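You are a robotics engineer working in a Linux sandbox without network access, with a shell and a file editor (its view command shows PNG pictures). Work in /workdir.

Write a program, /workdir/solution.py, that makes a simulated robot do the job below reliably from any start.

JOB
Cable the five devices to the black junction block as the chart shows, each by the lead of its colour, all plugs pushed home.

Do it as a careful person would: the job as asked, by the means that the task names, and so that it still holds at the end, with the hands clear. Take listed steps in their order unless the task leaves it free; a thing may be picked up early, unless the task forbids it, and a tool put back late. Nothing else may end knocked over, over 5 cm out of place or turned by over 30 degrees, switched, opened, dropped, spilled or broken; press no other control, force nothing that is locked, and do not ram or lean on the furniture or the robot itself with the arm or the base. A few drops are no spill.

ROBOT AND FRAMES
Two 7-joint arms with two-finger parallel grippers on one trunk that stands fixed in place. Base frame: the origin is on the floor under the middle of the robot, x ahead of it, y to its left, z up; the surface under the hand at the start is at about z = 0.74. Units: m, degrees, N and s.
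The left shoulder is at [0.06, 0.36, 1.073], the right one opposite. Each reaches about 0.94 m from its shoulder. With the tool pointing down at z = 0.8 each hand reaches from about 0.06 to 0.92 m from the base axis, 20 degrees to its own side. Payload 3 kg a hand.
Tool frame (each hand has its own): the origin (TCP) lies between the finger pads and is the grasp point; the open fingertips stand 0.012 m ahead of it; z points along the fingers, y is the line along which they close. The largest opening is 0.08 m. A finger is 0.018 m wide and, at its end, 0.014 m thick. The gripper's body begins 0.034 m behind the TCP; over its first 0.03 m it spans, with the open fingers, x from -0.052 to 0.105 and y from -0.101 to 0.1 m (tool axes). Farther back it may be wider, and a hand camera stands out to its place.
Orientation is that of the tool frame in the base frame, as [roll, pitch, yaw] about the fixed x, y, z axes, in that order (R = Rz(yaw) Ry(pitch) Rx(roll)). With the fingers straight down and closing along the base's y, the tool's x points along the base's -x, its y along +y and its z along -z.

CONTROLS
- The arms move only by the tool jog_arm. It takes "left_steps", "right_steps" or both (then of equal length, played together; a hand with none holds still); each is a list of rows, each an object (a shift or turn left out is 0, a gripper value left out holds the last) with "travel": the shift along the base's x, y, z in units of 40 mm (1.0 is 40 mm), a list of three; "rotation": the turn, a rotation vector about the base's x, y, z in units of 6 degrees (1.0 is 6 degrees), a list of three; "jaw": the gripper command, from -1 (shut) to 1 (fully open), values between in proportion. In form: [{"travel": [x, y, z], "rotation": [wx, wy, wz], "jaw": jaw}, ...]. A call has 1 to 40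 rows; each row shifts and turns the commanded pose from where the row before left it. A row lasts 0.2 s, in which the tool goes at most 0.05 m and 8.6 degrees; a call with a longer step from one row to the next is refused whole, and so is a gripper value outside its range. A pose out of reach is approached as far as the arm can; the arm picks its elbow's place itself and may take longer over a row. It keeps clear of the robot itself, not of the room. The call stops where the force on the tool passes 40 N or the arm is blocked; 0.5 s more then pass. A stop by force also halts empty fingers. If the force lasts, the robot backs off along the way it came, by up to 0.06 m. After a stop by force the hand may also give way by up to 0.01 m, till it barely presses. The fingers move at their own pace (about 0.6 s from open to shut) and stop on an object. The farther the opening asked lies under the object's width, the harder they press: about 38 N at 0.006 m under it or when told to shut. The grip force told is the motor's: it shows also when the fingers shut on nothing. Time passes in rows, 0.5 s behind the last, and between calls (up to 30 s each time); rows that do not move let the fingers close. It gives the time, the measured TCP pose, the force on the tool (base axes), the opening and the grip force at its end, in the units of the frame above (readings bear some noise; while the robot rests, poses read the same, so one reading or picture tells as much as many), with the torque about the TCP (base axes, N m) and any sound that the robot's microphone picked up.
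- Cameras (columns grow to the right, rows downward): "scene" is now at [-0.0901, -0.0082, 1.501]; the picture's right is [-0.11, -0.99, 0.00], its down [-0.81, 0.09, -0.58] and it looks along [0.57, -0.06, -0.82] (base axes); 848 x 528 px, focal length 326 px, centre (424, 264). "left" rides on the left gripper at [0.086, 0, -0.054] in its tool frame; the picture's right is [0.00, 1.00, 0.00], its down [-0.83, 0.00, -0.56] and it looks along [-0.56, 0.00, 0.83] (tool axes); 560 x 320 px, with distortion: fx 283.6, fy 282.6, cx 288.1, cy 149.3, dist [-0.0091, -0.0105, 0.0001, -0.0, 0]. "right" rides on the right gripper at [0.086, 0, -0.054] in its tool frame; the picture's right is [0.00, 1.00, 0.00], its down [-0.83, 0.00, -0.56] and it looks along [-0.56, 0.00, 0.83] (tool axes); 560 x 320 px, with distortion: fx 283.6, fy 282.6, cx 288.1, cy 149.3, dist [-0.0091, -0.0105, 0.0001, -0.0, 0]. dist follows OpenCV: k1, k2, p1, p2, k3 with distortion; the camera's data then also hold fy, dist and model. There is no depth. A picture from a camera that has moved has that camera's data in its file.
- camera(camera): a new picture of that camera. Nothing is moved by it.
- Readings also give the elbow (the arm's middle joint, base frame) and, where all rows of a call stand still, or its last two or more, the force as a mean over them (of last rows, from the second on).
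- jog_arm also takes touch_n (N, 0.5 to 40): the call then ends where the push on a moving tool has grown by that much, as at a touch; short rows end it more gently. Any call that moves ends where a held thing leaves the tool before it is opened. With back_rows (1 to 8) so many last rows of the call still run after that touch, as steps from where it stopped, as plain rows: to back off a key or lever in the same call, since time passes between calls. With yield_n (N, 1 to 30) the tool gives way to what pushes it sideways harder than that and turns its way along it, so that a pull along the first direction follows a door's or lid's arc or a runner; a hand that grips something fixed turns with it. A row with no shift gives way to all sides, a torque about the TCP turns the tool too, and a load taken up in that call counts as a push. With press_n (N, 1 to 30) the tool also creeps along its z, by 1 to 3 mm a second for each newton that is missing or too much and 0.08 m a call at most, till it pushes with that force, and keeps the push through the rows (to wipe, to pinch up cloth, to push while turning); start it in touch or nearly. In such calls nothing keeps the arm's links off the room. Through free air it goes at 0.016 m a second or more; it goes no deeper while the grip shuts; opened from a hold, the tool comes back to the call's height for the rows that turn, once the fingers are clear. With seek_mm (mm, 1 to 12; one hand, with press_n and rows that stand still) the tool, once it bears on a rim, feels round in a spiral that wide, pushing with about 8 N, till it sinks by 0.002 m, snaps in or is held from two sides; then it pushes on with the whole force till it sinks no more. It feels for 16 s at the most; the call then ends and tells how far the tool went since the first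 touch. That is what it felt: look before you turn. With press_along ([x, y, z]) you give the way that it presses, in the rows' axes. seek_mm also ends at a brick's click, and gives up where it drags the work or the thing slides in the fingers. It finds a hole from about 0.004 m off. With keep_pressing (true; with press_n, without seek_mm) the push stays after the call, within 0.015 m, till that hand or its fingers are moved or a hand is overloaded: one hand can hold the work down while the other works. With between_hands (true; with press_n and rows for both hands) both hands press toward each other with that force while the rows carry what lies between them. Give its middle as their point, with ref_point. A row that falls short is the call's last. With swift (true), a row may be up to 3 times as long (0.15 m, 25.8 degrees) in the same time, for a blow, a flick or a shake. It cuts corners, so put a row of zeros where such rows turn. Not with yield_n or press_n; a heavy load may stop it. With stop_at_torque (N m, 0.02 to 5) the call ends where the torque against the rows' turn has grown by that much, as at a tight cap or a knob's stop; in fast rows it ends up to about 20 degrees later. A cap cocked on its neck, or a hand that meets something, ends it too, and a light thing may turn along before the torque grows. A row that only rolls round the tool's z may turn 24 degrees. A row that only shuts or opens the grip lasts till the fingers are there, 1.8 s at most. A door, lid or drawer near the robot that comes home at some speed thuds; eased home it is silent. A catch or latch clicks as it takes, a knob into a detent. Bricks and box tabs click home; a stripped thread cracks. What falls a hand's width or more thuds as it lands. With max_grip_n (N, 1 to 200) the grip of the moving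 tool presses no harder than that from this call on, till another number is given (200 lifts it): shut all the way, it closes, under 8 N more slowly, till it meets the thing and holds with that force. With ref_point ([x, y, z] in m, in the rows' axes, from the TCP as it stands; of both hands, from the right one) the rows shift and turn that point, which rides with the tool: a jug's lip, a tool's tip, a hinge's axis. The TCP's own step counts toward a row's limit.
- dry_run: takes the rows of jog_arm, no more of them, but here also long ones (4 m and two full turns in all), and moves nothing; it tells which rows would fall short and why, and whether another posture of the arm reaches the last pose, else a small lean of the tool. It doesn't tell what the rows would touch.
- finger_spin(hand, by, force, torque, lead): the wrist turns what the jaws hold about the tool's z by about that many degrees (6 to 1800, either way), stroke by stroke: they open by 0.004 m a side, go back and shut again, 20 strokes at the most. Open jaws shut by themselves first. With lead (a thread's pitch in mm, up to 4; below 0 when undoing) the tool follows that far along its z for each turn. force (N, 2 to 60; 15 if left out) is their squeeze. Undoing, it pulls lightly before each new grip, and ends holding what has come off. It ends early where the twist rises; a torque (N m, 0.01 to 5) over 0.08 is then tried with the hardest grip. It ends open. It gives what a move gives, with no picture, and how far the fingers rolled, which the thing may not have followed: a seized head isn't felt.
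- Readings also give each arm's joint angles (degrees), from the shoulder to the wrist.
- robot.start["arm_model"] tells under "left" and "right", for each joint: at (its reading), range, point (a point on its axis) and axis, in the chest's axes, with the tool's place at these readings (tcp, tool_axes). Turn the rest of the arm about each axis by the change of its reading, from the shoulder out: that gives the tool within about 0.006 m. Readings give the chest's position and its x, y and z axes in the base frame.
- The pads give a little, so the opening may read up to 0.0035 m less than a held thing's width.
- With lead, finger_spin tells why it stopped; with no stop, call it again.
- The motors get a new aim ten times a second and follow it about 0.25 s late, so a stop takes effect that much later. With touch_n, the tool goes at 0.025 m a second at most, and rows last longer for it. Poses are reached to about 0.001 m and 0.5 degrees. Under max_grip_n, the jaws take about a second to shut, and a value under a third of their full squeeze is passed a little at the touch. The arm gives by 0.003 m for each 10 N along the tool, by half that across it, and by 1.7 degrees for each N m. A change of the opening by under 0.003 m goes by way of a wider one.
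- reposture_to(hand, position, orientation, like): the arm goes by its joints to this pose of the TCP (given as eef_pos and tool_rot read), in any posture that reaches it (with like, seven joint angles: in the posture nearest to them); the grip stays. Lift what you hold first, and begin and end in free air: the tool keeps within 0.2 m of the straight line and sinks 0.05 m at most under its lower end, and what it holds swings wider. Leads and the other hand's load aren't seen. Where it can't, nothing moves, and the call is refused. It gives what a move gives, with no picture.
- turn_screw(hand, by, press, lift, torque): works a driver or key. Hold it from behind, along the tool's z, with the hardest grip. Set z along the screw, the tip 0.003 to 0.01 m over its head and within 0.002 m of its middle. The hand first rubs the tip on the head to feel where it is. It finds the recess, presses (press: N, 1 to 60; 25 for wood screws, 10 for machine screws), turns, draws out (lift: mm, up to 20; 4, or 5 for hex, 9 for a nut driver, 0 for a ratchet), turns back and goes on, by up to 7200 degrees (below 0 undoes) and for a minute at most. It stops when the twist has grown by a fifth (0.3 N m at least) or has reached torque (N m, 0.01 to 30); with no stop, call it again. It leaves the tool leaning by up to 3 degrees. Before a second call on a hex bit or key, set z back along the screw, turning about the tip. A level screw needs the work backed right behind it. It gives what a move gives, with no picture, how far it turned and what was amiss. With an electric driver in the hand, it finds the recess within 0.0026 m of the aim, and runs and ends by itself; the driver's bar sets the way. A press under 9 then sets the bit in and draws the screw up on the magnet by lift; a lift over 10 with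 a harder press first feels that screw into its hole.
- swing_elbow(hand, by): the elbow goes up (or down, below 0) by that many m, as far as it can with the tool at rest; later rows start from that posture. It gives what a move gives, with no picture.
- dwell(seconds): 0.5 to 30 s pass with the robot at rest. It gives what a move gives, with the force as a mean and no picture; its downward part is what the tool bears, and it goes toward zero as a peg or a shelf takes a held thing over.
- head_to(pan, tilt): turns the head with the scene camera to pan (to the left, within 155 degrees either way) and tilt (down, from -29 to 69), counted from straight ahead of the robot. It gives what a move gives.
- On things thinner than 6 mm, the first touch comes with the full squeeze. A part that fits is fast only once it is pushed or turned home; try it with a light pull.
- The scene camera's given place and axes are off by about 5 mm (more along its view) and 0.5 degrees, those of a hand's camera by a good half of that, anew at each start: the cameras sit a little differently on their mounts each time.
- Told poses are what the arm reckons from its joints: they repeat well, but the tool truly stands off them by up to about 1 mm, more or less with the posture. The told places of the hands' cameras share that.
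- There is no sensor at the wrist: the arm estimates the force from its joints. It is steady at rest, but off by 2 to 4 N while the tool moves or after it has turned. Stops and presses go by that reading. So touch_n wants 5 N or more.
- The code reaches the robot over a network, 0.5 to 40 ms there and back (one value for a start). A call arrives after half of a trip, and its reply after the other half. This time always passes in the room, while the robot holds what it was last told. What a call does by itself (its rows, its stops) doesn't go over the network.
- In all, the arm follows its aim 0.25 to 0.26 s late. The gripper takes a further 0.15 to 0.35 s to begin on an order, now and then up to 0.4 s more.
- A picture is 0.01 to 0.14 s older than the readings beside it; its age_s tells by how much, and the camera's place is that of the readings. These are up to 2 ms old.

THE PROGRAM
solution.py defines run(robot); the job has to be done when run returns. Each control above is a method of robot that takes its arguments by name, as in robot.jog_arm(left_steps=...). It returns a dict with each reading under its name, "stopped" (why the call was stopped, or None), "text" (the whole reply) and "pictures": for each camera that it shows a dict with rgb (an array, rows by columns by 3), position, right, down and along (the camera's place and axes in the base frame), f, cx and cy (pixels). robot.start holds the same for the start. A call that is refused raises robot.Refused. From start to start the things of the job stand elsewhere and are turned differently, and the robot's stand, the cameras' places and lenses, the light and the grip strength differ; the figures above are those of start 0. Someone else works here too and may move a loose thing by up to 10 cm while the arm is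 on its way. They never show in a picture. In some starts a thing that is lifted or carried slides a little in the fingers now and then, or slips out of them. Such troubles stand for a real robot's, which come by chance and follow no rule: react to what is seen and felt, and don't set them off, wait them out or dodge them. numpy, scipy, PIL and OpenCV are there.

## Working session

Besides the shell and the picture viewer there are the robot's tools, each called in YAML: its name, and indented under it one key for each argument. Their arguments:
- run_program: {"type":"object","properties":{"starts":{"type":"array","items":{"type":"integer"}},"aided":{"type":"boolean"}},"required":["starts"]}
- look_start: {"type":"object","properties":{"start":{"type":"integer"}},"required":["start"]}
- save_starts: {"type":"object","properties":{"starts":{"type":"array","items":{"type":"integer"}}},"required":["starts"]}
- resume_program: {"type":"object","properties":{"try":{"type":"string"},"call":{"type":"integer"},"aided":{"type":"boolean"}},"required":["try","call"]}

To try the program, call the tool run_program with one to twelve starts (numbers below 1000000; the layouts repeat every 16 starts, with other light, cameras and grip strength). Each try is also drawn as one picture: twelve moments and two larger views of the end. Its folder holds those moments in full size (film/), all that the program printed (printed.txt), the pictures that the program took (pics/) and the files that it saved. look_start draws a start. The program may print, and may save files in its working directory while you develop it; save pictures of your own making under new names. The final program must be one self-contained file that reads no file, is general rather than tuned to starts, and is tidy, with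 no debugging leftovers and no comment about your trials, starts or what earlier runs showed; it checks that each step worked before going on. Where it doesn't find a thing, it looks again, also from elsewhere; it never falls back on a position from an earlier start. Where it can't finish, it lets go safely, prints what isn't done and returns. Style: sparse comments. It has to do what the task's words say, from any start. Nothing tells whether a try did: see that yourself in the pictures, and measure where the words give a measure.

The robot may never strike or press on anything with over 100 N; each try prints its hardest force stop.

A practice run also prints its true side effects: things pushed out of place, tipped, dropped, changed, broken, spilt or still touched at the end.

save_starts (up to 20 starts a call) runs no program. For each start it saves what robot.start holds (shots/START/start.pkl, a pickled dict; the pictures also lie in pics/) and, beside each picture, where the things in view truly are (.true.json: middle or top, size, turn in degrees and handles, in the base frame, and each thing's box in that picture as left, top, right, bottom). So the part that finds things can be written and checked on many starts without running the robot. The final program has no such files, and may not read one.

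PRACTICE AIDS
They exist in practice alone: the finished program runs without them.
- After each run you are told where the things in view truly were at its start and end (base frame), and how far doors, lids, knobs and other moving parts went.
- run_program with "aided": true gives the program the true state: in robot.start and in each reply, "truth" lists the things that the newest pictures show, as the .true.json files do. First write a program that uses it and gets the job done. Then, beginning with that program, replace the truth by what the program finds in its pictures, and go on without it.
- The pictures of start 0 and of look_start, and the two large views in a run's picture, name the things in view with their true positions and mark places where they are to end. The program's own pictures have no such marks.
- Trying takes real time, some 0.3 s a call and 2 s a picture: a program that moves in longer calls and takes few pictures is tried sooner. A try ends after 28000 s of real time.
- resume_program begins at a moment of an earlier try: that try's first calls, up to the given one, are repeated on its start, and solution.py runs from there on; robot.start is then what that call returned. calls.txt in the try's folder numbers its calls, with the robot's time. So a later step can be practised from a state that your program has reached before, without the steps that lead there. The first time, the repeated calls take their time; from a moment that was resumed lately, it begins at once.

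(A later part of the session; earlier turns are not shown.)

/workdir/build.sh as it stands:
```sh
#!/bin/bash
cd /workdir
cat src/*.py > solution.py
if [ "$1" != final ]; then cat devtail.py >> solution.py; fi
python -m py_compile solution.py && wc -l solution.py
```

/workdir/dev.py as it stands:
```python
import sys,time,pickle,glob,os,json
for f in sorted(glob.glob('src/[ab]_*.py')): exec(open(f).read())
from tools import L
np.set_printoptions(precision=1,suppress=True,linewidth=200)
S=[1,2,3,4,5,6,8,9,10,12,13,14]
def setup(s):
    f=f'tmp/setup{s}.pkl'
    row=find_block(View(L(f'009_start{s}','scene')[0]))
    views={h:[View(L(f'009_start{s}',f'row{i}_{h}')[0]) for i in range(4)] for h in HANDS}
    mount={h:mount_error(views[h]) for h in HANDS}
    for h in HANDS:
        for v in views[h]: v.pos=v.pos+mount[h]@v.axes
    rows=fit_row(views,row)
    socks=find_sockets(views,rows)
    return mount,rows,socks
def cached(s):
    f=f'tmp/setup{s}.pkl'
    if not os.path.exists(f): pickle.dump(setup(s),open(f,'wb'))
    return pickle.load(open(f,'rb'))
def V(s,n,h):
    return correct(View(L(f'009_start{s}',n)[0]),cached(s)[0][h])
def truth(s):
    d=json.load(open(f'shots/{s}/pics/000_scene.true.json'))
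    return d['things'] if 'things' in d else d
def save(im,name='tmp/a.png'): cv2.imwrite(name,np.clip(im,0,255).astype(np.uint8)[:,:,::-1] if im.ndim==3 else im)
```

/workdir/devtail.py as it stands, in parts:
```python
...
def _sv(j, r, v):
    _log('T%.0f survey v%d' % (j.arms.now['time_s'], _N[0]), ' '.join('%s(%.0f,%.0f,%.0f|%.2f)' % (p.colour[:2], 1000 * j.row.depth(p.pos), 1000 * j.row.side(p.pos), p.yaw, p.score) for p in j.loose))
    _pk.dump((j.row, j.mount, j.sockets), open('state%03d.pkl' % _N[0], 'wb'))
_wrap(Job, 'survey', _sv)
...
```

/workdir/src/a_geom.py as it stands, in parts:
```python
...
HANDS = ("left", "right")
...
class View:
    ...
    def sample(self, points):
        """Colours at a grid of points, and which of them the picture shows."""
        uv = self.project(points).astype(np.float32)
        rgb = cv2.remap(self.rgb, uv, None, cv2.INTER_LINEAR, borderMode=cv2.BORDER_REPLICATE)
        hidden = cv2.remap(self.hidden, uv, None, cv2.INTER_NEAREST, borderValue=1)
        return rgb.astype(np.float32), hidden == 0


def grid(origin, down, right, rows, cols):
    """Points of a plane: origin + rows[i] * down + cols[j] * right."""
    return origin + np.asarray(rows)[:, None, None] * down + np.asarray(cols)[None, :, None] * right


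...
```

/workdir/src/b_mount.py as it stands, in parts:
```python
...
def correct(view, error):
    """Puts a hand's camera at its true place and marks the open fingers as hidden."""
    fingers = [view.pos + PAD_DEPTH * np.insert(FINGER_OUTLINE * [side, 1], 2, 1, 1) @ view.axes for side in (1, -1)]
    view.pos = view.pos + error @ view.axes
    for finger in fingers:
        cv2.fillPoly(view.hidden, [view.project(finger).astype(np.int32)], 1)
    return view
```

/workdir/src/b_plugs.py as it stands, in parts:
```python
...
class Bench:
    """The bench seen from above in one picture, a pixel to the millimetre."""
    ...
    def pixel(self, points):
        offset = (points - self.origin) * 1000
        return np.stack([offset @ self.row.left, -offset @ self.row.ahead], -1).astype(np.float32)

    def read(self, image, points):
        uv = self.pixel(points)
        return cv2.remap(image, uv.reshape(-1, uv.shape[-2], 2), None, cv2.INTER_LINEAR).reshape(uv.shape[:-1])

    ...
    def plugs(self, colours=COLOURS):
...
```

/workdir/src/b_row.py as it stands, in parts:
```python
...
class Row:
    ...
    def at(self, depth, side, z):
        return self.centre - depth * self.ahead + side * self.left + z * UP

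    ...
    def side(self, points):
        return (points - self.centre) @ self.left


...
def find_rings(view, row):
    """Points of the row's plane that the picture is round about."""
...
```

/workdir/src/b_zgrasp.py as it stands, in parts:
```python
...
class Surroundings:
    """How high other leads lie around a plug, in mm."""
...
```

run_program:
  starts: [1,5,10,13]

```text
start 1: the program crashed; ended at 4 s after 3 calls; force stops 0; side effects: none; picture: runs/010_start1/film.png
truly, at the start (base frame, m): orange lead middle [0.493, 0.146, 0.747]; orange plug middle [0.46, 0.416, 0.747], turned 5.0 degrees; orange plug middle [0.536, -0.122, 0.747], turned 3.0 degrees; green lead middle [0.289, 0.031, 0.743]; green plug middle [0.297, 0.303, 0.747], turned 178.0 degrees; green plug middle [0.28, -0.241, 0.747], turned 178.0 degrees; purple lead middle [0.372, -0.024, 0.743]; purple plug middle [0.384, 0.248, 0.747], turned 177.0 degrees; purple plug middle [0.36, -0.296, 0.747], turned 177.0 degrees; yellow lead middle [0.488, 0.039, 0.743]; yellow plug middle [0.443, 0.304, 0.748], turned -155.0 degrees; yellow plug middle [0.514, -0.232, 0.747], turned -173.0 degrees; black lead middle [0.366, 0.162, 0.743]; black plug middle [0.39, 0.433, 0.747], turned 175.0 degrees; black plug middle [0.343, -0.109, 0.747], turned 175.0 degrees; cabling chart middle [0.833, 0.157, 0.918], turned -90.0 degrees
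truly, at the end (base frame, m): orange lead middle [0.493, 0.146, 0.747]; orange plug middle [0.46, 0.416, 0.747], turned 5.0 degrees; orange plug middle [0.536, -0.122, 0.747], turned 3.0 degrees; green lead middle [0.289, 0.031, 0.743]; green plug middle [0.297, 0.303, 0.747], turned 178.0 degrees; green plug middle [0.28, -0.241, 0.747], turned 178.0 degrees; purple lead middle [0.372, -0.024, 0.743]; purple plug middle [0.384, 0.248, 0.747], turned 177.0 degrees; purple plug middle [0.36, -0.296, 0.747], turned 177.0 degrees; yellow lead middle [0.488, 0.039, 0.743]; yellow plug middle [0.443, 0.304, 0.748], turned -155.0 degrees; yellow plug middle [0.514, -0.232, 0.747], turned -173.0 degrees; black lead middle [0.366, 0.162, 0.743]; black plug middle [0.39, 0.433, 0.747], turned 175.0 degrees; black plug middle [0.343, -0.109, 0.747], turned 175.0 degrees
Traceback (most recent call last):
  File "solution.py", line 871, in run
    if not job.learn_layout():
           ~~~~~~~~~~~~~~~~^^
  File "solution.py", line 890, in g
    r = f(self, *a, **k); after(self, r, *a, **k); return r
  File "solution.py", line 610, in learn_layout
    scene = self.arms.look("scene")
  File "solution.py", line 890, in g
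    r = f(self, *a, **k); after(self, r, *a, **k); return r
                          ~~~~~^^^^^^^^^^^^^^^^^^
  File "solution.py", line 893, in _look
    _N[0] += 1; _pk.dump(v, open('v%03d.pkl' % _N[0], 'wb'))
                ~~~~~~~~^^^^^^^^^^^^^^^^^^^^^^^^^^^^^^^^^^^^
_pickle.PicklingError: Can't pickle <class '<run_path>.View'>: import of module '<run_path>' failed

start 5: the program crashed; ended at 4 s after 3 calls; force stops 0; side effects: none; picture: runs/010_start5/film.png
truly, at the start (base frame, m): orange lead middle [0.457, 0.09, 0.745]; orange plug middle [0.515, 0.348, 0.747], turned -174.0 degrees; orange plug middle [0.408, -0.169, 0.747], turned -174.0 degrees; green lead middle [0.281, 0.101, 0.743]; green plug middle [0.279, 0.373, 0.747], turned -180.0 degrees; green plug middle [0.283, -0.171, 0.747], turned -180.0 degrees; purple lead middle [0.371, -0.019, 0.743]; purple plug middle [0.361, 0.253, 0.747], turned -178.0 degrees; purple plug middle [0.381, -0.291, 0.747], turned -178.0 degrees; yellow lead middle [0.454, 0.114, 0.743]; yellow plug middle [0.409, 0.369, 0.747], turned 166.0 degrees; yellow plug middle [0.509, -0.141, 0.747], turned 173.0 degrees; black lead middle [0.335, 0.062, 0.743]; black plug middle [0.323, 0.334, 0.747], turned -178.0 degrees; black plug middle [0.346, -0.21, 0.747], turned -178.0 degrees; cabling chart middle [0.802, 0.029, 0.918], turned -100.0 degrees
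truly, at the end (base frame, m): orange lead middle [0.457, 0.09, 0.745]; orange plug middle [0.515, 0.348, 0.747], turned -174.0 degrees; orange plug middle [0.408, -0.169, 0.747], turned -174.0 degrees; green lead middle [0.281, 0.101, 0.743]; green plug middle [0.279, 0.373, 0.747], turned -180.0 degrees; green plug middle [0.283, -0.171, 0.747], turned -180.0 degrees; purple lead middle [0.371, -0.019, 0.743]; purple plug middle [0.361, 0.253, 0.747], turned -178.0 degrees; purple plug middle [0.381, -0.291, 0.747], turned -178.0 degrees; yellow lead middle [0.454, 0.114, 0.743]; yellow plug middle [0.409, 0.369, 0.747], turned 166.0 degrees; yellow plug middle [0.509, -0.141, 0.747], turned 173.0 degrees; black lead middle [0.335, 0.062, 0.743]; black plug middle [0.323, 0.334, 0.747], turned -178.0 degrees; black plug middle [0.346, -0.21, 0.747], turned -178.0 degrees
Traceback (most recent call last):
  File "solution.py", line 871, in run
    if not job.learn_layout():
           ~~~~~~~~~~~~~~~~^^
  File "solution.py", line 890, in g
    r = f(self, *a, **k); after(self, r, *a, **k); return r
  File "solution.py", line 610, in learn_layout
    scene = self.arms.look("scene")
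  File "solution.py", line 890, in g
    r = f(self, *a, **k); after(self, r, *a, **k); return r
                          ~~~~~^^^^^^^^^^^^^^^^^^
  File "solution.py", line 893, in _look
    _N[0] += 1; _pk.dump(v, open('v%03d.pkl' % _N[0], 'wb'))
                ~~~~~~~~^^^^^^^^^^^^^^^^^^^^^^^^^^^^^^^^^^^^
_pickle.PicklingError: Can't pickle <class '<run_path>.View'>: import of module '<run_path>' failed

start 10: the program crashed; ended at 4 s after 3 calls; force stops 0; side effects: none; picture: runs/010_start10/film.png
truly, at the start (base frame, m): orange lead middle [0.501, -0.045, 0.746]; orange plug middle [0.509, 0.228, 0.747], turned 176.0 degrees; orange plug middle [0.502, -0.317, 0.747], turned -179.0 degrees; green lead middle [0.305, 0.048, 0.743]; green plug middle [0.303, 0.32, 0.747], turned -180.0 degrees; green plug middle [0.307, -0.224, 0.747], turned -180.0 degrees; purple lead middle [0.375, -0.008, 0.743]; purple plug middle [0.396, 0.263, 0.747], turned 176.0 degrees; purple plug middle [0.354, -0.279, 0.747], turned 176.0 degrees; yellow lead middle [0.507, 0.059, 0.743]; yellow plug middle [0.527, 0.329, 0.747], turned 180.0 degrees; yellow plug middle [0.481, -0.211, 0.747], turned 178.0 degrees; black lead middle [0.414, 0.101, 0.743]; black plug middle [0.426, 0.373, 0.747], turned 178.0 degrees; black plug middle [0.403, -0.171, 0.747], turned 178.0 degrees; cabling chart middle [0.836, 0.113, 0.918], turned -79.0 degrees
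truly, at the end (base frame, m): orange lead middle [0.501, -0.045, 0.746]; orange plug middle [0.509, 0.228, 0.747], turned 176.0 degrees; orange plug middle [0.502, -0.317, 0.747], turned -179.0 degrees; green lead middle [0.305, 0.048, 0.743]; green plug middle [0.303, 0.32, 0.747], turned -180.0 degrees; green plug middle [0.307, -0.224, 0.747], turned -180.0 degrees; purple lead middle [0.375, -0.008, 0.743]; purple plug middle [0.396, 0.263, 0.747], turned 176.0 degrees; purple plug middle [0.354, -0.279, 0.747], turned 176.0 degrees; yellow lead middle [0.507, 0.059, 0.743]; yellow plug middle [0.527, 0.329, 0.747], turned 180.0 degrees; yellow plug middle [0.481, -0.211, 0.747], turned 178.0 degrees; black lead middle [0.414, 0.101, 0.743]; black plug middle [0.426, 0.373, 0.747], turned 178.0 degrees; black plug middle [0.403, -0.171, 0.747], turned 178.0 degrees
Traceback (most recent call last):
  File "solution.py", line 871, in run
    if not job.learn_layout():
           ~~~~~~~~~~~~~~~~^^
  File "solution.py", line 890, in g
    r = f(self, *a, **k); after(self, r, *a, **k); return r
  File "solution.py", line 610, in learn_layout
    scene = self.arms.look("scene")
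  File "solution.py", line 890, in g
    r = f(self, *a, **k); after(self, r, *a, **k); return r
                          ~~~~~^^^^^^^^^^^^^^^^^^
  File "solution.py", line 893, in _look
    _N[0] += 1; _pk.dump(v, open('v%03d.pkl' % _N[0], 'wb'))
                ~~~~~~~~^^^^^^^^^^^^^^^^^^^^^^^^^^^^^^^^^^^^
_pickle.PicklingError: Can't pickle <class '<run_path>.View'>: import of module '<run_path>' failed

start 13: the program crashed; ended at 4 s after 3 calls; force stops 0; side effects: none; picture: runs/010_start13/film.png
truly, at the start (base frame, m): orange lead middle [0.463, -0.017, 0.743]; orange plug middle [0.454, 0.255, 0.747], turned -179.0 degrees; orange plug middle [0.481, -0.288, 0.747], turned -175.0 degrees; green lead middle [0.359, -0.201, 0.743]; green plug middle [0.357, 0.071, 0.747], turned -179.0 degrees; green plug middle [0.362, -0.473, 0.747], turned -179.0 degrees; purple lead middle [0.544, -0.021, 0.743]; purple plug middle [0.5, 0.245, 0.747], turned -177.0 degrees; purple plug middle [0.568, -0.288, 0.747], turned 175.0 degrees; yellow lead middle [0.531, -0.176, 0.744]; yellow plug middle [0.548, 0.094, 0.747], turned -178.0 degrees; yellow plug middle [0.523, -0.446, 0.747], turned -177.0 degrees; black lead middle [0.437, -0.191, 0.743]; black plug middle [0.405, 0.079, 0.747], turned -173.0 degrees; black plug middle [0.475, -0.461, 0.747], turned -171.0 degrees
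truly, at the end (base frame, m): orange lead middle [0.463, -0.017, 0.743]; orange plug middle [0.454, 0.255, 0.747], turned -179.0 degrees; orange plug middle [0.481, -0.288, 0.747], turned -175.0 degrees; green lead middle [0.359, -0.201, 0.743]; green plug middle [0.357, 0.071, 0.747], turned -179.0 degrees; green plug middle [0.362, -0.473, 0.747], turned -179.0 degrees; purple lead middle [0.544, -0.021, 0.743]; purple plug middle [0.5, 0.245, 0.747], turned -177.0 degrees; purple plug middle [0.568, -0.288, 0.747], turned 175.0 degrees; yellow lead middle [0.531, -0.176, 0.744]; yellow plug middle [0.548, 0.094, 0.747], turned -178.0 degrees; yellow plug middle [0.523, -0.446, 0.747], turned -177.0 degrees; black lead middle [0.437, -0.191, 0.743]; black plug middle [0.405, 0.079, 0.747], turned -173.0 degrees; black plug middle [0.475, -0.461, 0.747], turned -171.0 degrees
Traceback (most recent call last):
  File "solution.py", line 871, in run
    if not job.learn_layout():
           ~~~~~~~~~~~~~~~~^^
  File "solution.py", line 890, in g
    r = f(self, *a, **k); after(self, r, *a, **k); return r
  File "solution.py", line 610, in learn_layout
    scene = self.arms.look("scene")
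  File "solution.py", line 890, in g
    r = f(self, *a, **k); after(self, r, *a, **k); return r
                          ~~~~~^^^^^^^^^^^^^^^^^^
  File "solution.py", line 893, in _look
    _N[0] += 1; _pk.dump(v, open('v%03d.pkl' % _N[0], 'wb'))
                ~~~~~~~~^^^^^^^^^^^^^^^^^^^^^^^^^^^^^^^^^^^^
_pickle.PicklingError: Can't pickle <class '<run_path>.View'>: import of module '<run_path>' failed
```

```bash
cd /workdir && sed -i "s/_pk.dump(v, open/_pk.dump(vars(v), open/; s/_pk.dump((j.row, j.mount, j.sockets), /_pk.dump((vars(j.row), j.mount, [vars(s) for s in j.sockets]), /" devtail.py && ./build.sh
```

```text
917 solution.py
```

run_program:
  starts: [1,5]

```text
start 1: the program ran to its end; ended at 393 s after 255 calls; force stops 0; side effects: none; picture: runs/011_start1/film.png
truly, at the start (base frame, m): orange lead middle [0.493, 0.146, 0.747]; orange plug middle [0.46, 0.416, 0.747], turned 5.0 degrees; orange plug middle [0.536, -0.122, 0.747], turned 3.0 degrees; green lead middle [0.289, 0.031, 0.743]; green plug middle [0.297, 0.303, 0.747], turned 178.0 degrees; green plug middle [0.28, -0.241, 0.747], turned 178.0 degrees; purple lead middle [0.372, -0.024, 0.743]; purple plug middle [0.384, 0.248, 0.747], turned 177.0 degrees; purple plug middle [0.36, -0.296, 0.747], turned 177.0 degrees; yellow lead middle [0.488, 0.039, 0.743]; yellow plug middle [0.443, 0.304, 0.748], turned -155.0 degrees; yellow plug middle [0.514, -0.232, 0.747], turned -173.0 degrees; black lead middle [0.366, 0.162, 0.743]; black plug middle [0.39, 0.433, 0.747], turned 175.0 degrees; black plug middle [0.343, -0.109, 0.747], turned 175.0 degrees; cabling chart middle [0.833, 0.157, 0.918], turned -90.0 degrees
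truly, at the end (base frame, m): orange lead middle [0.41, 0.254, 0.759]; orange plug middle [0.537, 0.399, 0.782], turned 91.0 degrees; orange plug middle [0.537, 0.146, 0.782], turned -90.0 degrees; green lead middle [0.42, 0.204, 0.766]; green plug middle [0.537, 0.29, 0.782], turned 90.0 degrees; green plug middle [0.537, 0.054, 0.782], turned -91.0 degrees; purple lead middle [0.41, 0.041, 0.758]; purple plug middle [0.537, 0.192, 0.782], turned 90.0 degrees; purple plug middle [0.537, -0.09, 0.782], turned -90.0 degrees; yellow lead middle [0.452, 0.003, 0.763]; yellow plug middle [0.537, 0.1, 0.782], turned 89.0 degrees; yellow plug middle [0.537, -0.2, 0.782], turned -91.0 degrees; black lead middle [0.436, -0.091, 0.768]; black plug middle [0.435, 0.171, 0.752], turned 164.0 degrees; black plug middle [0.535, -0.307, 0.781], turned -96.0 degrees
time 392.7 home 10 cpu 29

start 5: the program ran to its end; ended at 414 s after 296 calls; force stops 0; side effects: none; picture: runs/011_start5/film.png
truly, at the start (base frame, m): orange lead middle [0.457, 0.09, 0.745]; orange plug middle [0.515, 0.348, 0.747], turned -174.0 degrees; orange plug middle [0.408, -0.169, 0.747], turned -174.0 degrees; green lead middle [0.281, 0.101, 0.743]; green plug middle [0.279, 0.373, 0.747], turned -180.0 degrees; green plug middle [0.283, -0.171, 0.747], turned -180.0 degrees; purple lead middle [0.371, -0.019, 0.743]; purple plug middle [0.361, 0.253, 0.747], turned -178.0 degrees; purple plug middle [0.381, -0.291, 0.747], turned -178.0 degrees; yellow lead middle [0.454, 0.114, 0.743]; yellow plug middle [0.409, 0.369, 0.747], turned 166.0 degrees; yellow plug middle [0.509, -0.141, 0.747], turned 173.0 degrees; black lead middle [0.335, 0.062, 0.743]; black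 plug middle [0.323, 0.334, 0.747], turned -178.0 degrees; black plug middle [0.346, -0.21, 0.747], turned -178.0 degrees; cabling chart middle [0.802, 0.029, 0.918], turned -100.0 degrees
truly, at the end (base frame, m): orange lead middle [0.406, 0.265, 0.76]; orange plug middle [0.537, 0.399, 0.782], turned 91.0 degrees; orange plug middle [0.537, 0.146, 0.782], turned -90.0 degrees; green lead middle [0.415, 0.137, 0.766]; green plug middle [0.537, 0.29, 0.782], turned 91.0 degrees; green plug middle [0.537, 0.054, 0.782], turned -90.0 degrees; purple lead middle [0.411, 0.041, 0.759]; purple plug middle [0.537, 0.191, 0.782], turned 91.0 degrees; purple plug middle [0.537, -0.09, 0.782], turned -90.0 degrees; yellow lead middle [0.414, -0.072, 0.751]; yellow plug middle [0.537, 0.099, 0.782], turned 91.0 degrees; yellow plug middle [0.506, -0.284, 0.747], turned -123.0 degrees; black lead middle [0.426, -0.126, 0.764]; black plug middle [0.537, 0.008, 0.782], turned 89.0 degrees; black plug middle [0.537, -0.31, 0.782], turned -90.0 degrees
time 413.8 home 9 cpu 37
Not done: the yellow lead's device end.
```

```bash
cd /workdir; cut -c1-210 runs/011_start1/log.txt | grep -v "move \['[a-z]*'\] {'step': 0.00[38], 'touch_n'"
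```

```text
layout True [0.554 0.104 0.   ] {'left': array([ 1.1, -1.3, -0.8]), 'right': array([1.8, 0.7, 3.4])} 12.7
T19 survey v9 or(95,305,95|0.88) or(16,-218,-87|0.80) gr(258,194,88|0.88) gr(272,-337,-91|0.84) pu(192,-393,-92|0.86) pu(171,139,87|0.78) ye(110,195,116|0.89) ye(39,-329,-83|0.81) bl(210,-206,-95|0.90) bl(166,3
  choose ('right', 'green', 'd0.272 u-0.337', 'to -0.049', 'final', -91, 0.0)
  close v10 ('off', array([-2.9,  0. ,  0. ]), 0.86, 'final', 20, 'z0.7556', 0.0)
  take True w 0.0136 z0.7557
  push True [-0.7 -0.6 -0.4] w 0.0134 snap stopped in row 9 (right hand): the force on the tool changed by as muc [-70. -79. 111. 112.  86.  47.   1.]
T38 survey v12 or(95,306,95|0.89) or(17,-219,-86|0.80) gr(268,287,66|0.87) pu(192,-393,-92|0.88) pu(171,139,87|0.78) ye(110,194,115|0.89) ye(39,-329,-82|0.83) bl(210,-206,-95|0.91) bl(166,324,85|0.88)
  choose ('left', 'black', 'd0.166 u0.324', 'to -0.095', 'final', 85, 0.0)
  close v13 ('off', array([1.3, 1.9, 0. ]), 0.68, 'final', 20, 'z0.7556', 0.0)
  take True w 0.0136 z0.7559
  push True [ 0.6  0.5 -0.6] w 0.0136 snap None [-86. -52. 131. 121.  67.  20.  -1.]
    move ['left', 'right'] {} SHORT None None [(array([0.368, 0.402, 1.056]), array([-50., -42.,  38., 149.,  19.,  81., -28.])), (array([ 0.365, -0.197,  1.056]), array([-46., -56.,  58., 142.,  42.,  95., -14
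    reposture left True [-10. -33.   2. 151.  -1.  77.  -8.] 63.7
T64 survey v15 or(95,306,95|0.89) or(17,-219,-86|0.81) gr(279,236,82|0.87) pu(170,140,88|0.88) pu(191,-393,-93|0.86) ye(110,195,116|0.89) ye(39,-329,-82|0.82) bl(216,-327,-51|0.86)
  choose ('left', 'purple', 'd0.170 u0.140', 'to 0.088', 'final', 88, 0.0)
  close v16 ('off', array([ 0.3, -0.6,  0. ]), 0.83, 'side', 4, 'z0.7538', 1.0)
  take True w 0.0138 z0.7534
  put True d0.180 u0.225 z0.7533
T81 survey v18 or(95,305,95|0.88) or(17,-219,-87|0.80) gr(279,236,82|0.88) pu(171,-309,-91|0.88) pu(182,223,87|0.88) ye(110,195,116|0.88) ye(39,-329,-83|0.81) bl(217,-326,-50|0.88)
  choose ('left', 'purple', 'd0.182 u0.223', 'to 0.088', 'final', 87, 0.0)
  close v19 ('off', array([1.3, 0.9, 0. ]), 0.83, 'final', 20, 'z0.7556', 0.12)
  take True w 0.0136 z0.7547
  push True [ 1.6  0.3 -0.8] w 0.0136 snap None [-98. -42. 132. 135.  93.  16. -44.]
    move ['left', 'right'] {} SHORT None None [(array([0.368, 0.402, 1.056]), array([-56., -46.,  43., 149.,  23.,  83., -32.])), (array([ 0.365, -0.198,  1.055]), array([-46., -56.,  58., 142.,  42.,  95., -14
    reposture left True [ -9. -33.   2. 151.  -1.  77.  -7.] 104.5
T104 survey v21 or(95,306,95|0.89) or(17,-218,-86|0.81) gr(279,236,82|0.87) pu(119,-327,-75|0.89) ye(110,194,116|0.89) ye(39,-329,-83|0.82) bl(217,-326,-50|0.88)
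  choose ('left', 'yellow', 'd0.110 u0.194', 'to -0.004', 'side', 116, 1.3)
  close v22 ('off', array([0.3, 1.7, 0. ]), 0.83, 'side', 4, 'z0.7574', 1.34)
  take True w 0.0134 z0.7579
  put True d0.155 u0.176 z0.7577
T123 survey v24 or(67,268,57|0.85) or(24,-222,-66|0.82) gr(279,236,82|0.88) pu(120,-327,-75|0.89) ye(159,180,91|0.89) ye(39,-332,-85|0.83) bl(217,-326,-50|0.88)
  choose ('left', 'yellow', 'd0.159 u0.180', 'to -0.004', 'final', 91, 0.0)
  close v25 ('off', array([1.5, 0.9, 0. ]), 0.83, 'final', 20, 'z0.7556', 0.12)
  take True w 0.0138 z0.7554
  push True [ 0.8  0.2 -0.3] w 0.0138 snap None [-123.  -31.  155.  138.    2.   -2.   36.]
    move ['left', 'right'] {} SHORT None None [(array([0.367, 0.402, 1.055]), array([-137.,   46.,  136.,  149.,  -26.,   84.,   19.])), (array([ 0.366, -0.197,  1.056]), array([-46., -56.,  58., 142.,  42.,  9
    reposture left True [ -9. -33.   2. 151.  -1.  77.  -8.] 147.7
T148 survey v27 or(74,258,69|0.87) or(18,-237,-59|0.61) gr(279,236,82|0.88) pu(115,-353,-56|0.88) ye(51,-373,-90|0.84) bl(217,-327,-50|0.88)
    cannot follow left [0.273 0.336 0.756] 82
    cannot follow left [0.273 0.339 0.754] 82
    cannot follow left [0.273 0.339 0.754] -98
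  choose ('right', 'green', 'd0.279 u0.236', 'to 0.185', 'final', 82, 0.0)
  close v28 ('off', array([3.1, 3.4, 0. ]), 0.81, 'side', 4, 'z0.7538', 1.02)
  take True w 0.0138 z0.7540
  put True d0.180 u0.242 z0.7542
T165 survey v30 or(74,257,70|0.86) or(18,-237,-60|0.59) gr(185,240,62|0.86) pu(116,-357,-57|0.89) ye(51,-373,-90|0.85) bl(217,-326,-50|0.88)
  choose ('left', 'green', 'd0.185 u0.240', 'to 0.185', 'final', 62, 0.0)
  close v31 ('off', array([1.1, 0.8, 0. ]), 0.74, 'final', 20, 'z0.7556', 0.0)
  take True w 0.0138 z0.7561
  push True [ 1.3  0.1 -1.1] w 0.0138 snap None [-152.  -25.  155.  148.  -35.  -14.   43.]
    move ['left', 'right'] {} SHORT None None [(array([0.368, 0.402, 1.055]), array([-136.,   47.,  136.,  149.,  -27.,   85.,   20.])), (array([ 0.365, -0.197,  1.054]), array([ -4., -30.,  27., 146.,  18.,  7
    reposture left True [ -9. -33.   2. 151.  -1.  77.  -7.] 188.9
T189 survey v33 or(74,258,69|0.86) or(19,-237,-62|0.59) pu(121,-361,-62|0.89) ye(51,-373,-90|0.83) bl(217,-326,-50|0.86)
  choose ('right', 'purple', 'd0.121 u-0.361', 'to -0.193', 'final', -62, 0.0)
  close v34 ('off', array([-1.9, -1.8,  0. ]), 0.84, 'final', 20, 'z0.7556', 0.0)
  take True w 0.0138 z0.7551
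  push True [-0.5 -0.3 -0.3] w 0.0138 snap stopped in row 9 (right hand): the force on the tool changed by as muc [-115.  -33.  154.  135.   35.   -0.   10.]
T208 survey v36 or(74,258,70|0.85) or(19,-237,-61|0.56) ye(52,-373,-90|0.84) bl(218,-326,-50|0.87)
  choose ('right', 'black', 'd0.218 u-0.326', 'to -0.413', 'final', -50, 0.0)
  close v37 ('off', array([-0.5, -1.2,  0. ]), 0.76, 'final', 20, 'z0.7556', 0.0)
  take True w 0.0138 z0.7555
  push True [-1.8 -0.1  0.1] w 0.0138 snap stopped in row 9 (right hand): the force on the tool changed by as muc [-153.  -27.  151.  147.  -46.  -16.   50.]
    reposture right True [ 23. -26.   2. 146.   7.  74.  22.] 230.8
T231 survey v39 or(74,258,70|0.85) ye(51,-373,-91|0.81)
  choose ('left', 'orange', 'd0.074 u0.258', 'to 0.296', 'ends', -20, 1.79)
  close v40 ('off', array([1. , 0.5, 0. ]), 0.83, 'ends', 12, 'z0.7635', 1.79)
  take True w 0.0454 z0.7632
    move ['left'] {'step': 0.03} SHORT None stopped in row 5 (left hand): the held thing left the tool; the commanded pose is now the measured one 
  put True d0.129 u0.286 z0.7656
T247 survey v42 or(127,263,84|0.89) or(23,-231,-58|0.65) ye(50,-372,-94|0.78)
  choose ('left', 'orange', 'd0.127 u0.263', 'to 0.296', 'final', 84, 0.0)
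  close v43 ('off', array([1.7, 1.9, 0. ]), 0.83, 'final', 20, 'z0.7556', 0.0)
  take True w 0.0136 z0.7552
  push True [ 2.7  0.2 -0.8] w 0.0136 snap None [-101.  -65.  111.  142.  112.   50.  -71.]
    reposture left True [ -9. -33.   2. 151.  -1.  77.  -8.] 267.5
T268 survey v45 or(72,-146,-53|0.79) ye(55,-321,-80|0.85)
  choose ('right', 'yellow', 'd0.055 u-0.321', 'to -0.303', 'ends', 10, 1.75)
  close v46 ('off', array([-1., -1.,  0.]), 0.86, 'ends', 12, 'z0.7635', 1.75)
  take True w 0.0454 z0.7641
  put True d0.154 u-0.387 z0.7639
    move ['left', 'right'] {} SHORT None None [(array([0.385, 0.482, 1.065]), array([-14., -30.,  -5., 148.,  -6.,  71., -16.])), (array([ 0.391, -0.259,  0.901]), array([ -27.,   11.,   49.,  137.,  164.,  -33
    reposture left True [ -9. -34.   2. 151.  -1.  77.  -7.] 287.7
    reposture right True [ 23. -26.   2. 146.   7.  74.  22.] 294.0
T294 survey v48 or(135,-160,-74|0.70) ye(154,-375,-86|0.89)
  choose ('right', 'orange', 'd0.135 u-0.160', 'to 0.042', 'side', -74, 1.3)
  close v49 ('off', array([-1.8, -1.6,  0. ]), 0.84, 'side', 4, 'z0.7574', 1.3)
  take True w 0.0133 z0.7604
    move ['right'] {'step': 0.03} ok pop None 
  put True d0.246 u-0.096 z0.7607
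    reposture right True [ 24. -26.   1. 146.   7.  74.  22.] 315.0
T315 survey v51 or(235,-123,-102|0.75) ye(157,-354,-78|0.88)
  choose ('right', 'orange', 'd0.235 u-0.123', 'to 0.042', 'side', -102, 1.54)
  close v52 ('off', array([-2.2, -1.5,  0. ]), 0.82, 'side', 4, 'z0.7574', 1.66)
  take True w 0.0138 z0.7593
  put True d0.144 u-0.102 z0.7597
T331 survey v54 or(143,-109,-70|0.84) ye(152,-356,-84|0.88)
  choose ('left', 'orange', 'd0.143 u-0.109', 'to 0.042', 'final', -70, 0.3)
  close v55 ('off', array([-2.6, -1.1,  0. ]), 0.86, 'final', 20, 'z0.7592', 0.3)
  take True w 0.0134 z0.7616
  push True [ 1.3  0.5 -0.6] w 0.0133 snap None [ 55.  29. -21. 140.  36.  -4.   2.]
    move ['left', 'right'] {} SHORT None None [(array([0.367, 0.401, 1.056]), array([ 130.,   42., -142.,  150.,   20.,   81.,  -28.])), (array([ 0.364, -0.197,  1.054]), array([-20., -35.,  40., 145.,  25.,  8
    reposture left True [ -9. -33.   2. 151.  -1.  78.  -8.] 356.0
T356 survey v57 ye(119,-328,-90|0.85)
  choose ('right', 'yellow', 'd0.119 u-0.328', 'to -0.303', 'final', -90, 0.3)
  close v58 ('off', array([-3. , -1.9,  0. ]), 0.85, 'final', 20, 'z0.7592', 0.3)
  take True w 0.0131 z0.7597
  push True [-1.5 -0.3 -1. ] w 0.0131 snap stopped in row 9 (right hand): the force on the tool changed by as muc [-139.  -26.  159.  147.   -9.   -9.   32.]
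    reposture right True [ 23. -26.   2. 146.   7.  74.  22.] 380.9
T381 survey v60 
```

```bash
cd /workdir && cat > mont.py <<'EOF'
exec(open('dev.py').read())
def obj(cls,d):
    o=cls.__new__(cls); o.__dict__.update(d); return o
def state(run,n):
    ns=sorted(int(f[-7:-4]) for f in glob.glob(f'runs/{run}/state*.pkl'))
    n=max([k for k in ns if k<=n] or ns[:1])
    r,m,s=pickle.load(open(f'runs/{run}/state{n:03d}.pkl','rb'))
    return obj(Row,r),m,[obj(Socket,k) for k in s]
def view(run,n,h=None):
    v=obj(View,pickle.load(open(f'runs/{run}/v{n:03d}.pkl','rb')))
    return correct(v,state(run,n)[1][h]) if h else v
def ortho(run,n,px=0.002):
    row=state(run,n)[0]; o=[]
    for k,h,(a,b) in zip((n-1,n),HANDS,[(0.62,0),(0,-0.62)]):
        pts=grid(row.at(0,0,0.7475),-row.ahead,row.left,np.arange(-0.04,0.33,px),np.arange(a,b,-px))
        o.append(view(run,k,h).sample(pts)[0])
    im=np.ascontiguousarray(np.hstack(o)); cv2.putText(im,str(n),(3,14),0,0.5,(255,255,255),1); return im
def tile(ims,cols):
    while len(ims)%cols: ims.append(ims[0]*0)
    return np.vstack([np.hstack(ims[i:i+cols]) for i in range(0,len(ims),cols)])
if __name__=='__main__':
    run=sys.argv[1]
    ns=[int(a) for a in sys.argv[2:]] or sorted(int(f[-7:-4]) for f in glob.glob(f'runs/{run}/state*.pkl'))
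    save(tile([ortho(run,n,0.0024 if len(ns)>6 else 0.0016) for n in ns],3 if len(ns)>6 else 2))
EOF
cat > lg.sh <<'EOF'
#!/bin/bash
grep -v "move \['[a-z]*'\] {'step': 0.00[38], 'touch_n'" /workdir/runs/$1/log.txt | grep -v "move \['left', 'right'\] {} SHORT None None" | sed -e 's/stopped in row [0-9]* ([a-z]* hand): the force on the tool changed by as muc//; s/array//g; s/  */ /g' | tr -d "'" | cut -c1-${2:-170}
EOF
chmod +x lg.sh; python mont.py 011_start1; ./lg.sh 011_start5 | grep -v reposture | tail -n 52
```

```text
 take True w 0.0138 z0.7559
 push True [-1.3 1.4 -0.9] w 0.0138 snap h [-76. -70. 112. 137. 105. 44. -37.]
T248 survey v48 or(43,288,21|0.83) gr(289,220,83|0.82) pu(181,-373,-87|0.83) ye(63,-372,-46|0.85) bl(198,-408,-61|0.74)
 cannot follow left [0.264 0.32 0.756] 83
 choose (right, purple, d0.181 u-0.373, to -0.195, final, -87, 0.0)
 close v49 (off, ([-0.7, 0. , 0. ]), 0.75, final, 20, z0.7556, 0.0)
 take True w 0.0138 z0.7555
 push True [ 2.6 0.6 -0.2] w 0.0138 snap None [-125. -30. 156. 137. -11. -1. 46.]
T273 survey v51 or(43,288,21|0.82) gr(289,220,84|0.82) ye(63,-371,-47|0.86) bl(197,-408,-62|0.76)
 cannot follow left [0.265 0.32 0.756] 84
 choose (left, orange, d0.043 u0.288, to 0.294, final, 21, 0.08)
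 close v52 (off, ([2.9, 1.4, 0. ]), 0.77, final, 20, z0.7556, 0.08)
 take True w 0.0135 z0.7560
 push True [ 1.4 1.6 -0.9] w 0.0135 snap None [-102. -61. 112. 142. 111. 46. -73.]
T291 survey v54 gr(289,220,83|0.81) ye(63,-371,-47|0.85) bl(197,-408,-63|0.77)
 cannot follow left [0.264 0.32 0.756] 83
 cannot follow left [0.265 0.323 0.754] 83
 cannot follow left [0.265 0.323 0.754] -97
 choose (right, green, d0.289 u0.220, to 0.183, final, 83, 0.0)
 close v55 (off, ([1.2, 2.9, 0. ]), 0.79, side, 4, z0.7538, 1.0)
 take True w 0.0136 z0.7537
 move [right] {step: 0.03} SHORT None None 
 put True d0.192 u0.291 z0.7681
T309 survey v57 gr(188,284,77|0.75) ye(63,-372,-47|0.85) bl(197,-407,-66|0.77)
 choose (left, green, d0.188 u0.284, to 0.183, final, 77, 0.0)
 close v58 (off, ([1.3, 0.6, 0. ]), 0.8, final, 20, z0.7556, 0.0)
 take True w 0.0138 z0.7556
 push True [-1.2 2.2 -0.8] w 0.0138 snap None [-152. -26. 154. 148. -40. -14. 48.]
T335 survey v60 ye(63,-372,-47|0.86) bl(197,-408,-66|0.78)
 choose (right, yellow, d0.063 u-0.372, to -0.305, ends, 33, 2.26)
 close v61 (off, ([ 0.2, -0.7, 0. ]), 0.83, ends, 26, z0.7636, 2.21)
 move [right] {max_grip_n: 12} SHORT None stopped in row 1 (right hand): the held thing left the tool; the commanded pose is now the measured one 
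 take True w 0.0437 z0.7635
 put True d0.127 u-0.440 z0.7682
T357 survey v63 ye(65,-378,-49|0.85) bl(197,-407,-66|0.78)
 choose (right, yellow, d0.065 u-0.378, to -0.305, ends, 31, 2.39)
 close v64 (off, ([ 0.7, -1.1, 0. ]), 0.84, ends, 20, z0.7640, 2.39)
 move [right] {max_grip_n: 12} SHORT None stopped in row 1 (right hand): the held thing left the tool; the commanded pose is now the measured one 
 take False w 0.0659 z0.7643
T370 survey v66 ye(54,-385,-33|0.81) bl(197,-407,-66|0.79)
 choose (right, black, d0.197 u-0.407, to -0.415, final, -66, 0.0)
 close v67 (off, ([ 0.2, -1.2, 0. ]), 0.75, final, 20, z0.7556, 0.0)
 take True w 0.0138 z0.7554
 push True [-0.9 1.1 0.6] w 0.0138 snap stopped in row 5 (right hand): it sank and bears again, or is held fro [-153. -27. 150. 146. -54. -15. 56.]
T397 survey v69 ye(55,-385,-33|0.82)
 choose None
T399 survey v71 ye(53,-386,-33|0.78)
 choose None
T402 survey v73 ye(56,-385,-32|0.78)
 choose None
T404 survey v75 ye(55,-386,-34|0.81)
 choose None
```

View /workdir/tmp/a.png

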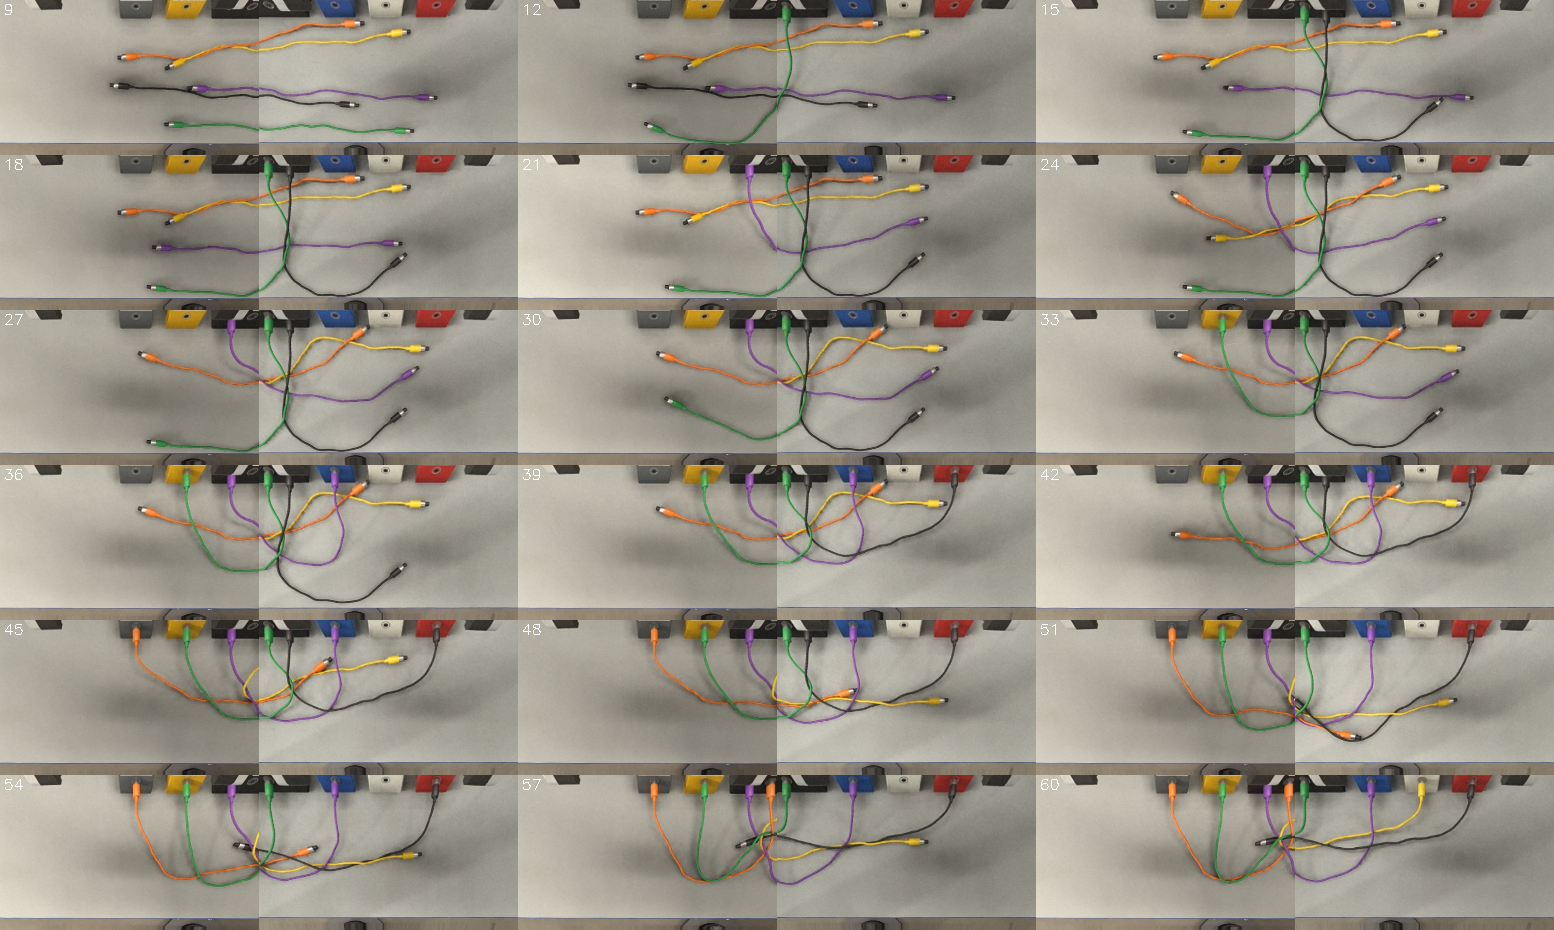

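```bash
cd /workdir && sed -n 12,40p runs/011_start1/calls.txt | cut -c1-110; python - <<'EOF'
exec(open('mont.py').read().split("if __name__")[0])
ims=[]
for run,ns in (('011_start1',range(61,67)),('011_start5',range(76,82))):
    ims+=[view(run,n).rgb[::-1,::-1][60:] for n in list(ns)[:]]
save(tile([ims[i] for i in (0,2,3,5,8,11)],3))
EOF
```

```text
12 12.8 s camera
13 18.6 s jog_arm
14 18.7 s camera
15 18.8 s camera
16 20.1 s dry_run
17 23.9 s jog_arm
18 24.0 s camera
19 26.5 s jog_arm
20 27.9 s jog_arm
21 28.8 s jog_arm
22 32.3 s jog_arm
23 34.8 s jog_arm
24 36.0 s jog_arm
25 38.5 s jog_arm
26 38.5 s camera
27 38.6 s camera
28 39.7 s dry_run
29 42.4 s jog_arm
30 42.5 s camera
31 47.1 s jog_arm
32 48.4 s jog_arm
33 49.5 s jog_arm
34 52.9 s jog_arm
35 55.2 s jog_arm
36 57.2 s jog_arm
37 60.9 s jog_arm
38 61.8 s jog_arm
39 63.7 s reposture_to
40 63.7 s camera
```

View /workdir/tmp/a.png

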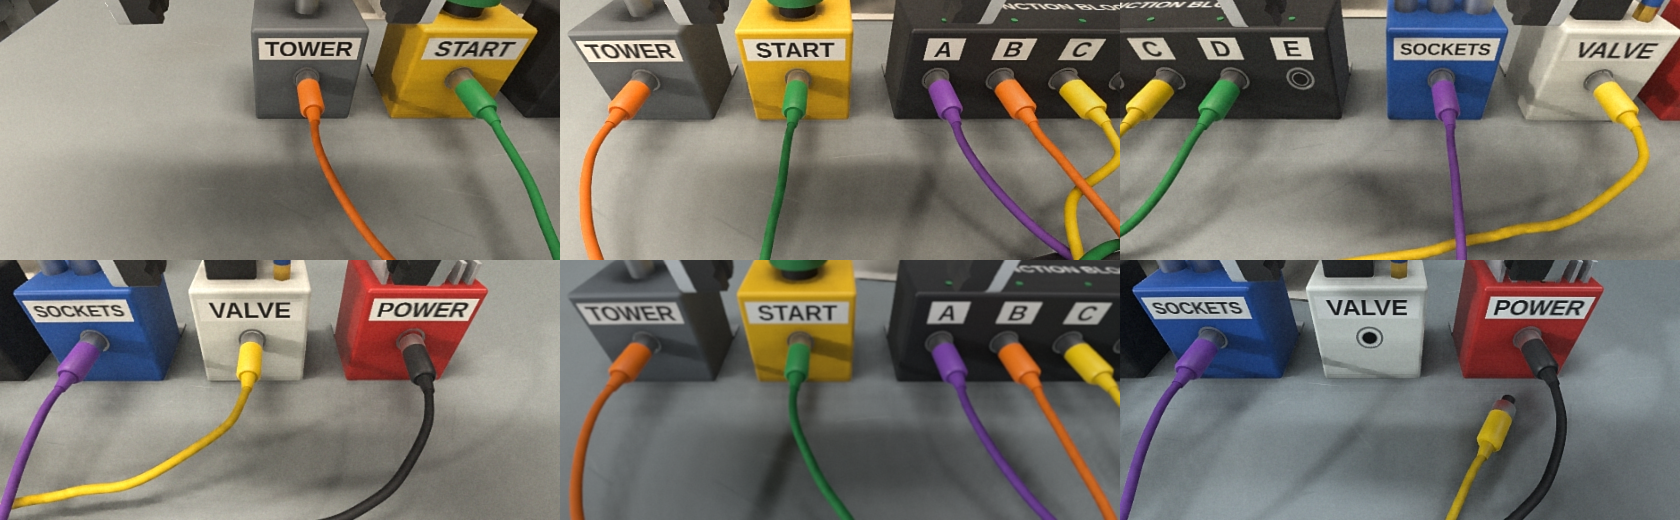

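```bash
cd /workdir && cat > close.py <<'EOF'
exec(open('mont.py').read().split("if __name__")[0])
import re
def closeups(run):
    out=[];ch=None
    for l in open(f'runs/{run}/log.txt'):
        m=re.match(r"  choose \('(\w+)', '(\w+)', 'd(\S+) u(\S+)'",l)
        if m: ch=m.groups()
        m=re.match(r"  close v(\d+)",l)
        if m: out.append((int(m[1]),ch[0],ch[1],float(ch[2]),float(ch[3])))
    return out
def show(run,n,h,col,d,u,k=1.5):
    row=state(run,n)[0]
    b=Bench(view(run,n,h),row,(d-0.07,d+0.07),(u-0.08,u+0.08)); ps=b.plugs()
    im=b.rgb.copy()
    me=[p for p in ps if p.colour==col]
    if me:
        me=min(me,key=lambda p:np.linalg.norm(p.pos-row.at(d,u,0.7475)))
        a=Surroundings(b,me,[p for p in ps if p is not me and p.score>0.55])
        edge=cv2.morphologyEx((a.height>0).astype(np.uint8),cv2.MORPH_GRADIENT,np.ones((2,2)))>0
        im[edge]=(0,255,255)
        cv2.line(im,*[tuple(int(x) for x in b.pixel(me.pos+t*me.way)) for t in (0,0.034)],(255,0,0),1)
    im=cv2.resize(np.ascontiguousarray(im[:140,:160][:,::-1]),None,fx=k,fy=k)
    cv2.putText(im,f'{run[-2:]} {n} {col[:2]}',(3,12),0,0.45,(255,255,255),1); return im
if __name__=='__main__':
    ims=[]
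    for a in sys.argv[1:]:
        run,*ns=a.split(':')
        ims+=[show(run,*c) for c in closeups(run) if not ns or str(c[0]) in ns]
    save(tile(ims,6))
EOF
python close.py 011_start1:13:16:19:22:28:31:40:46:49:52:55:58 011_start5:52:55:58:61:64:67
python - <<'EOF'
exec(open('mont.py').read().split("if __name__")[0])
for run,ns in (('011_start1',range(61,67)),('011_start5',range(76,82))):
    row=state(run,99)[0]
    print([ [round(float(row.side(p)),3) for p in find_rings(view(run,n,HANDS[i%2]),row)] for i,n in enumerate(ns)])
EOF
```

```text
[[], [-0.094], [], [-0.096], [-0.097], []]
[[], [-0.096], [], [-0.305], [-0.099], [-0.305]]
```

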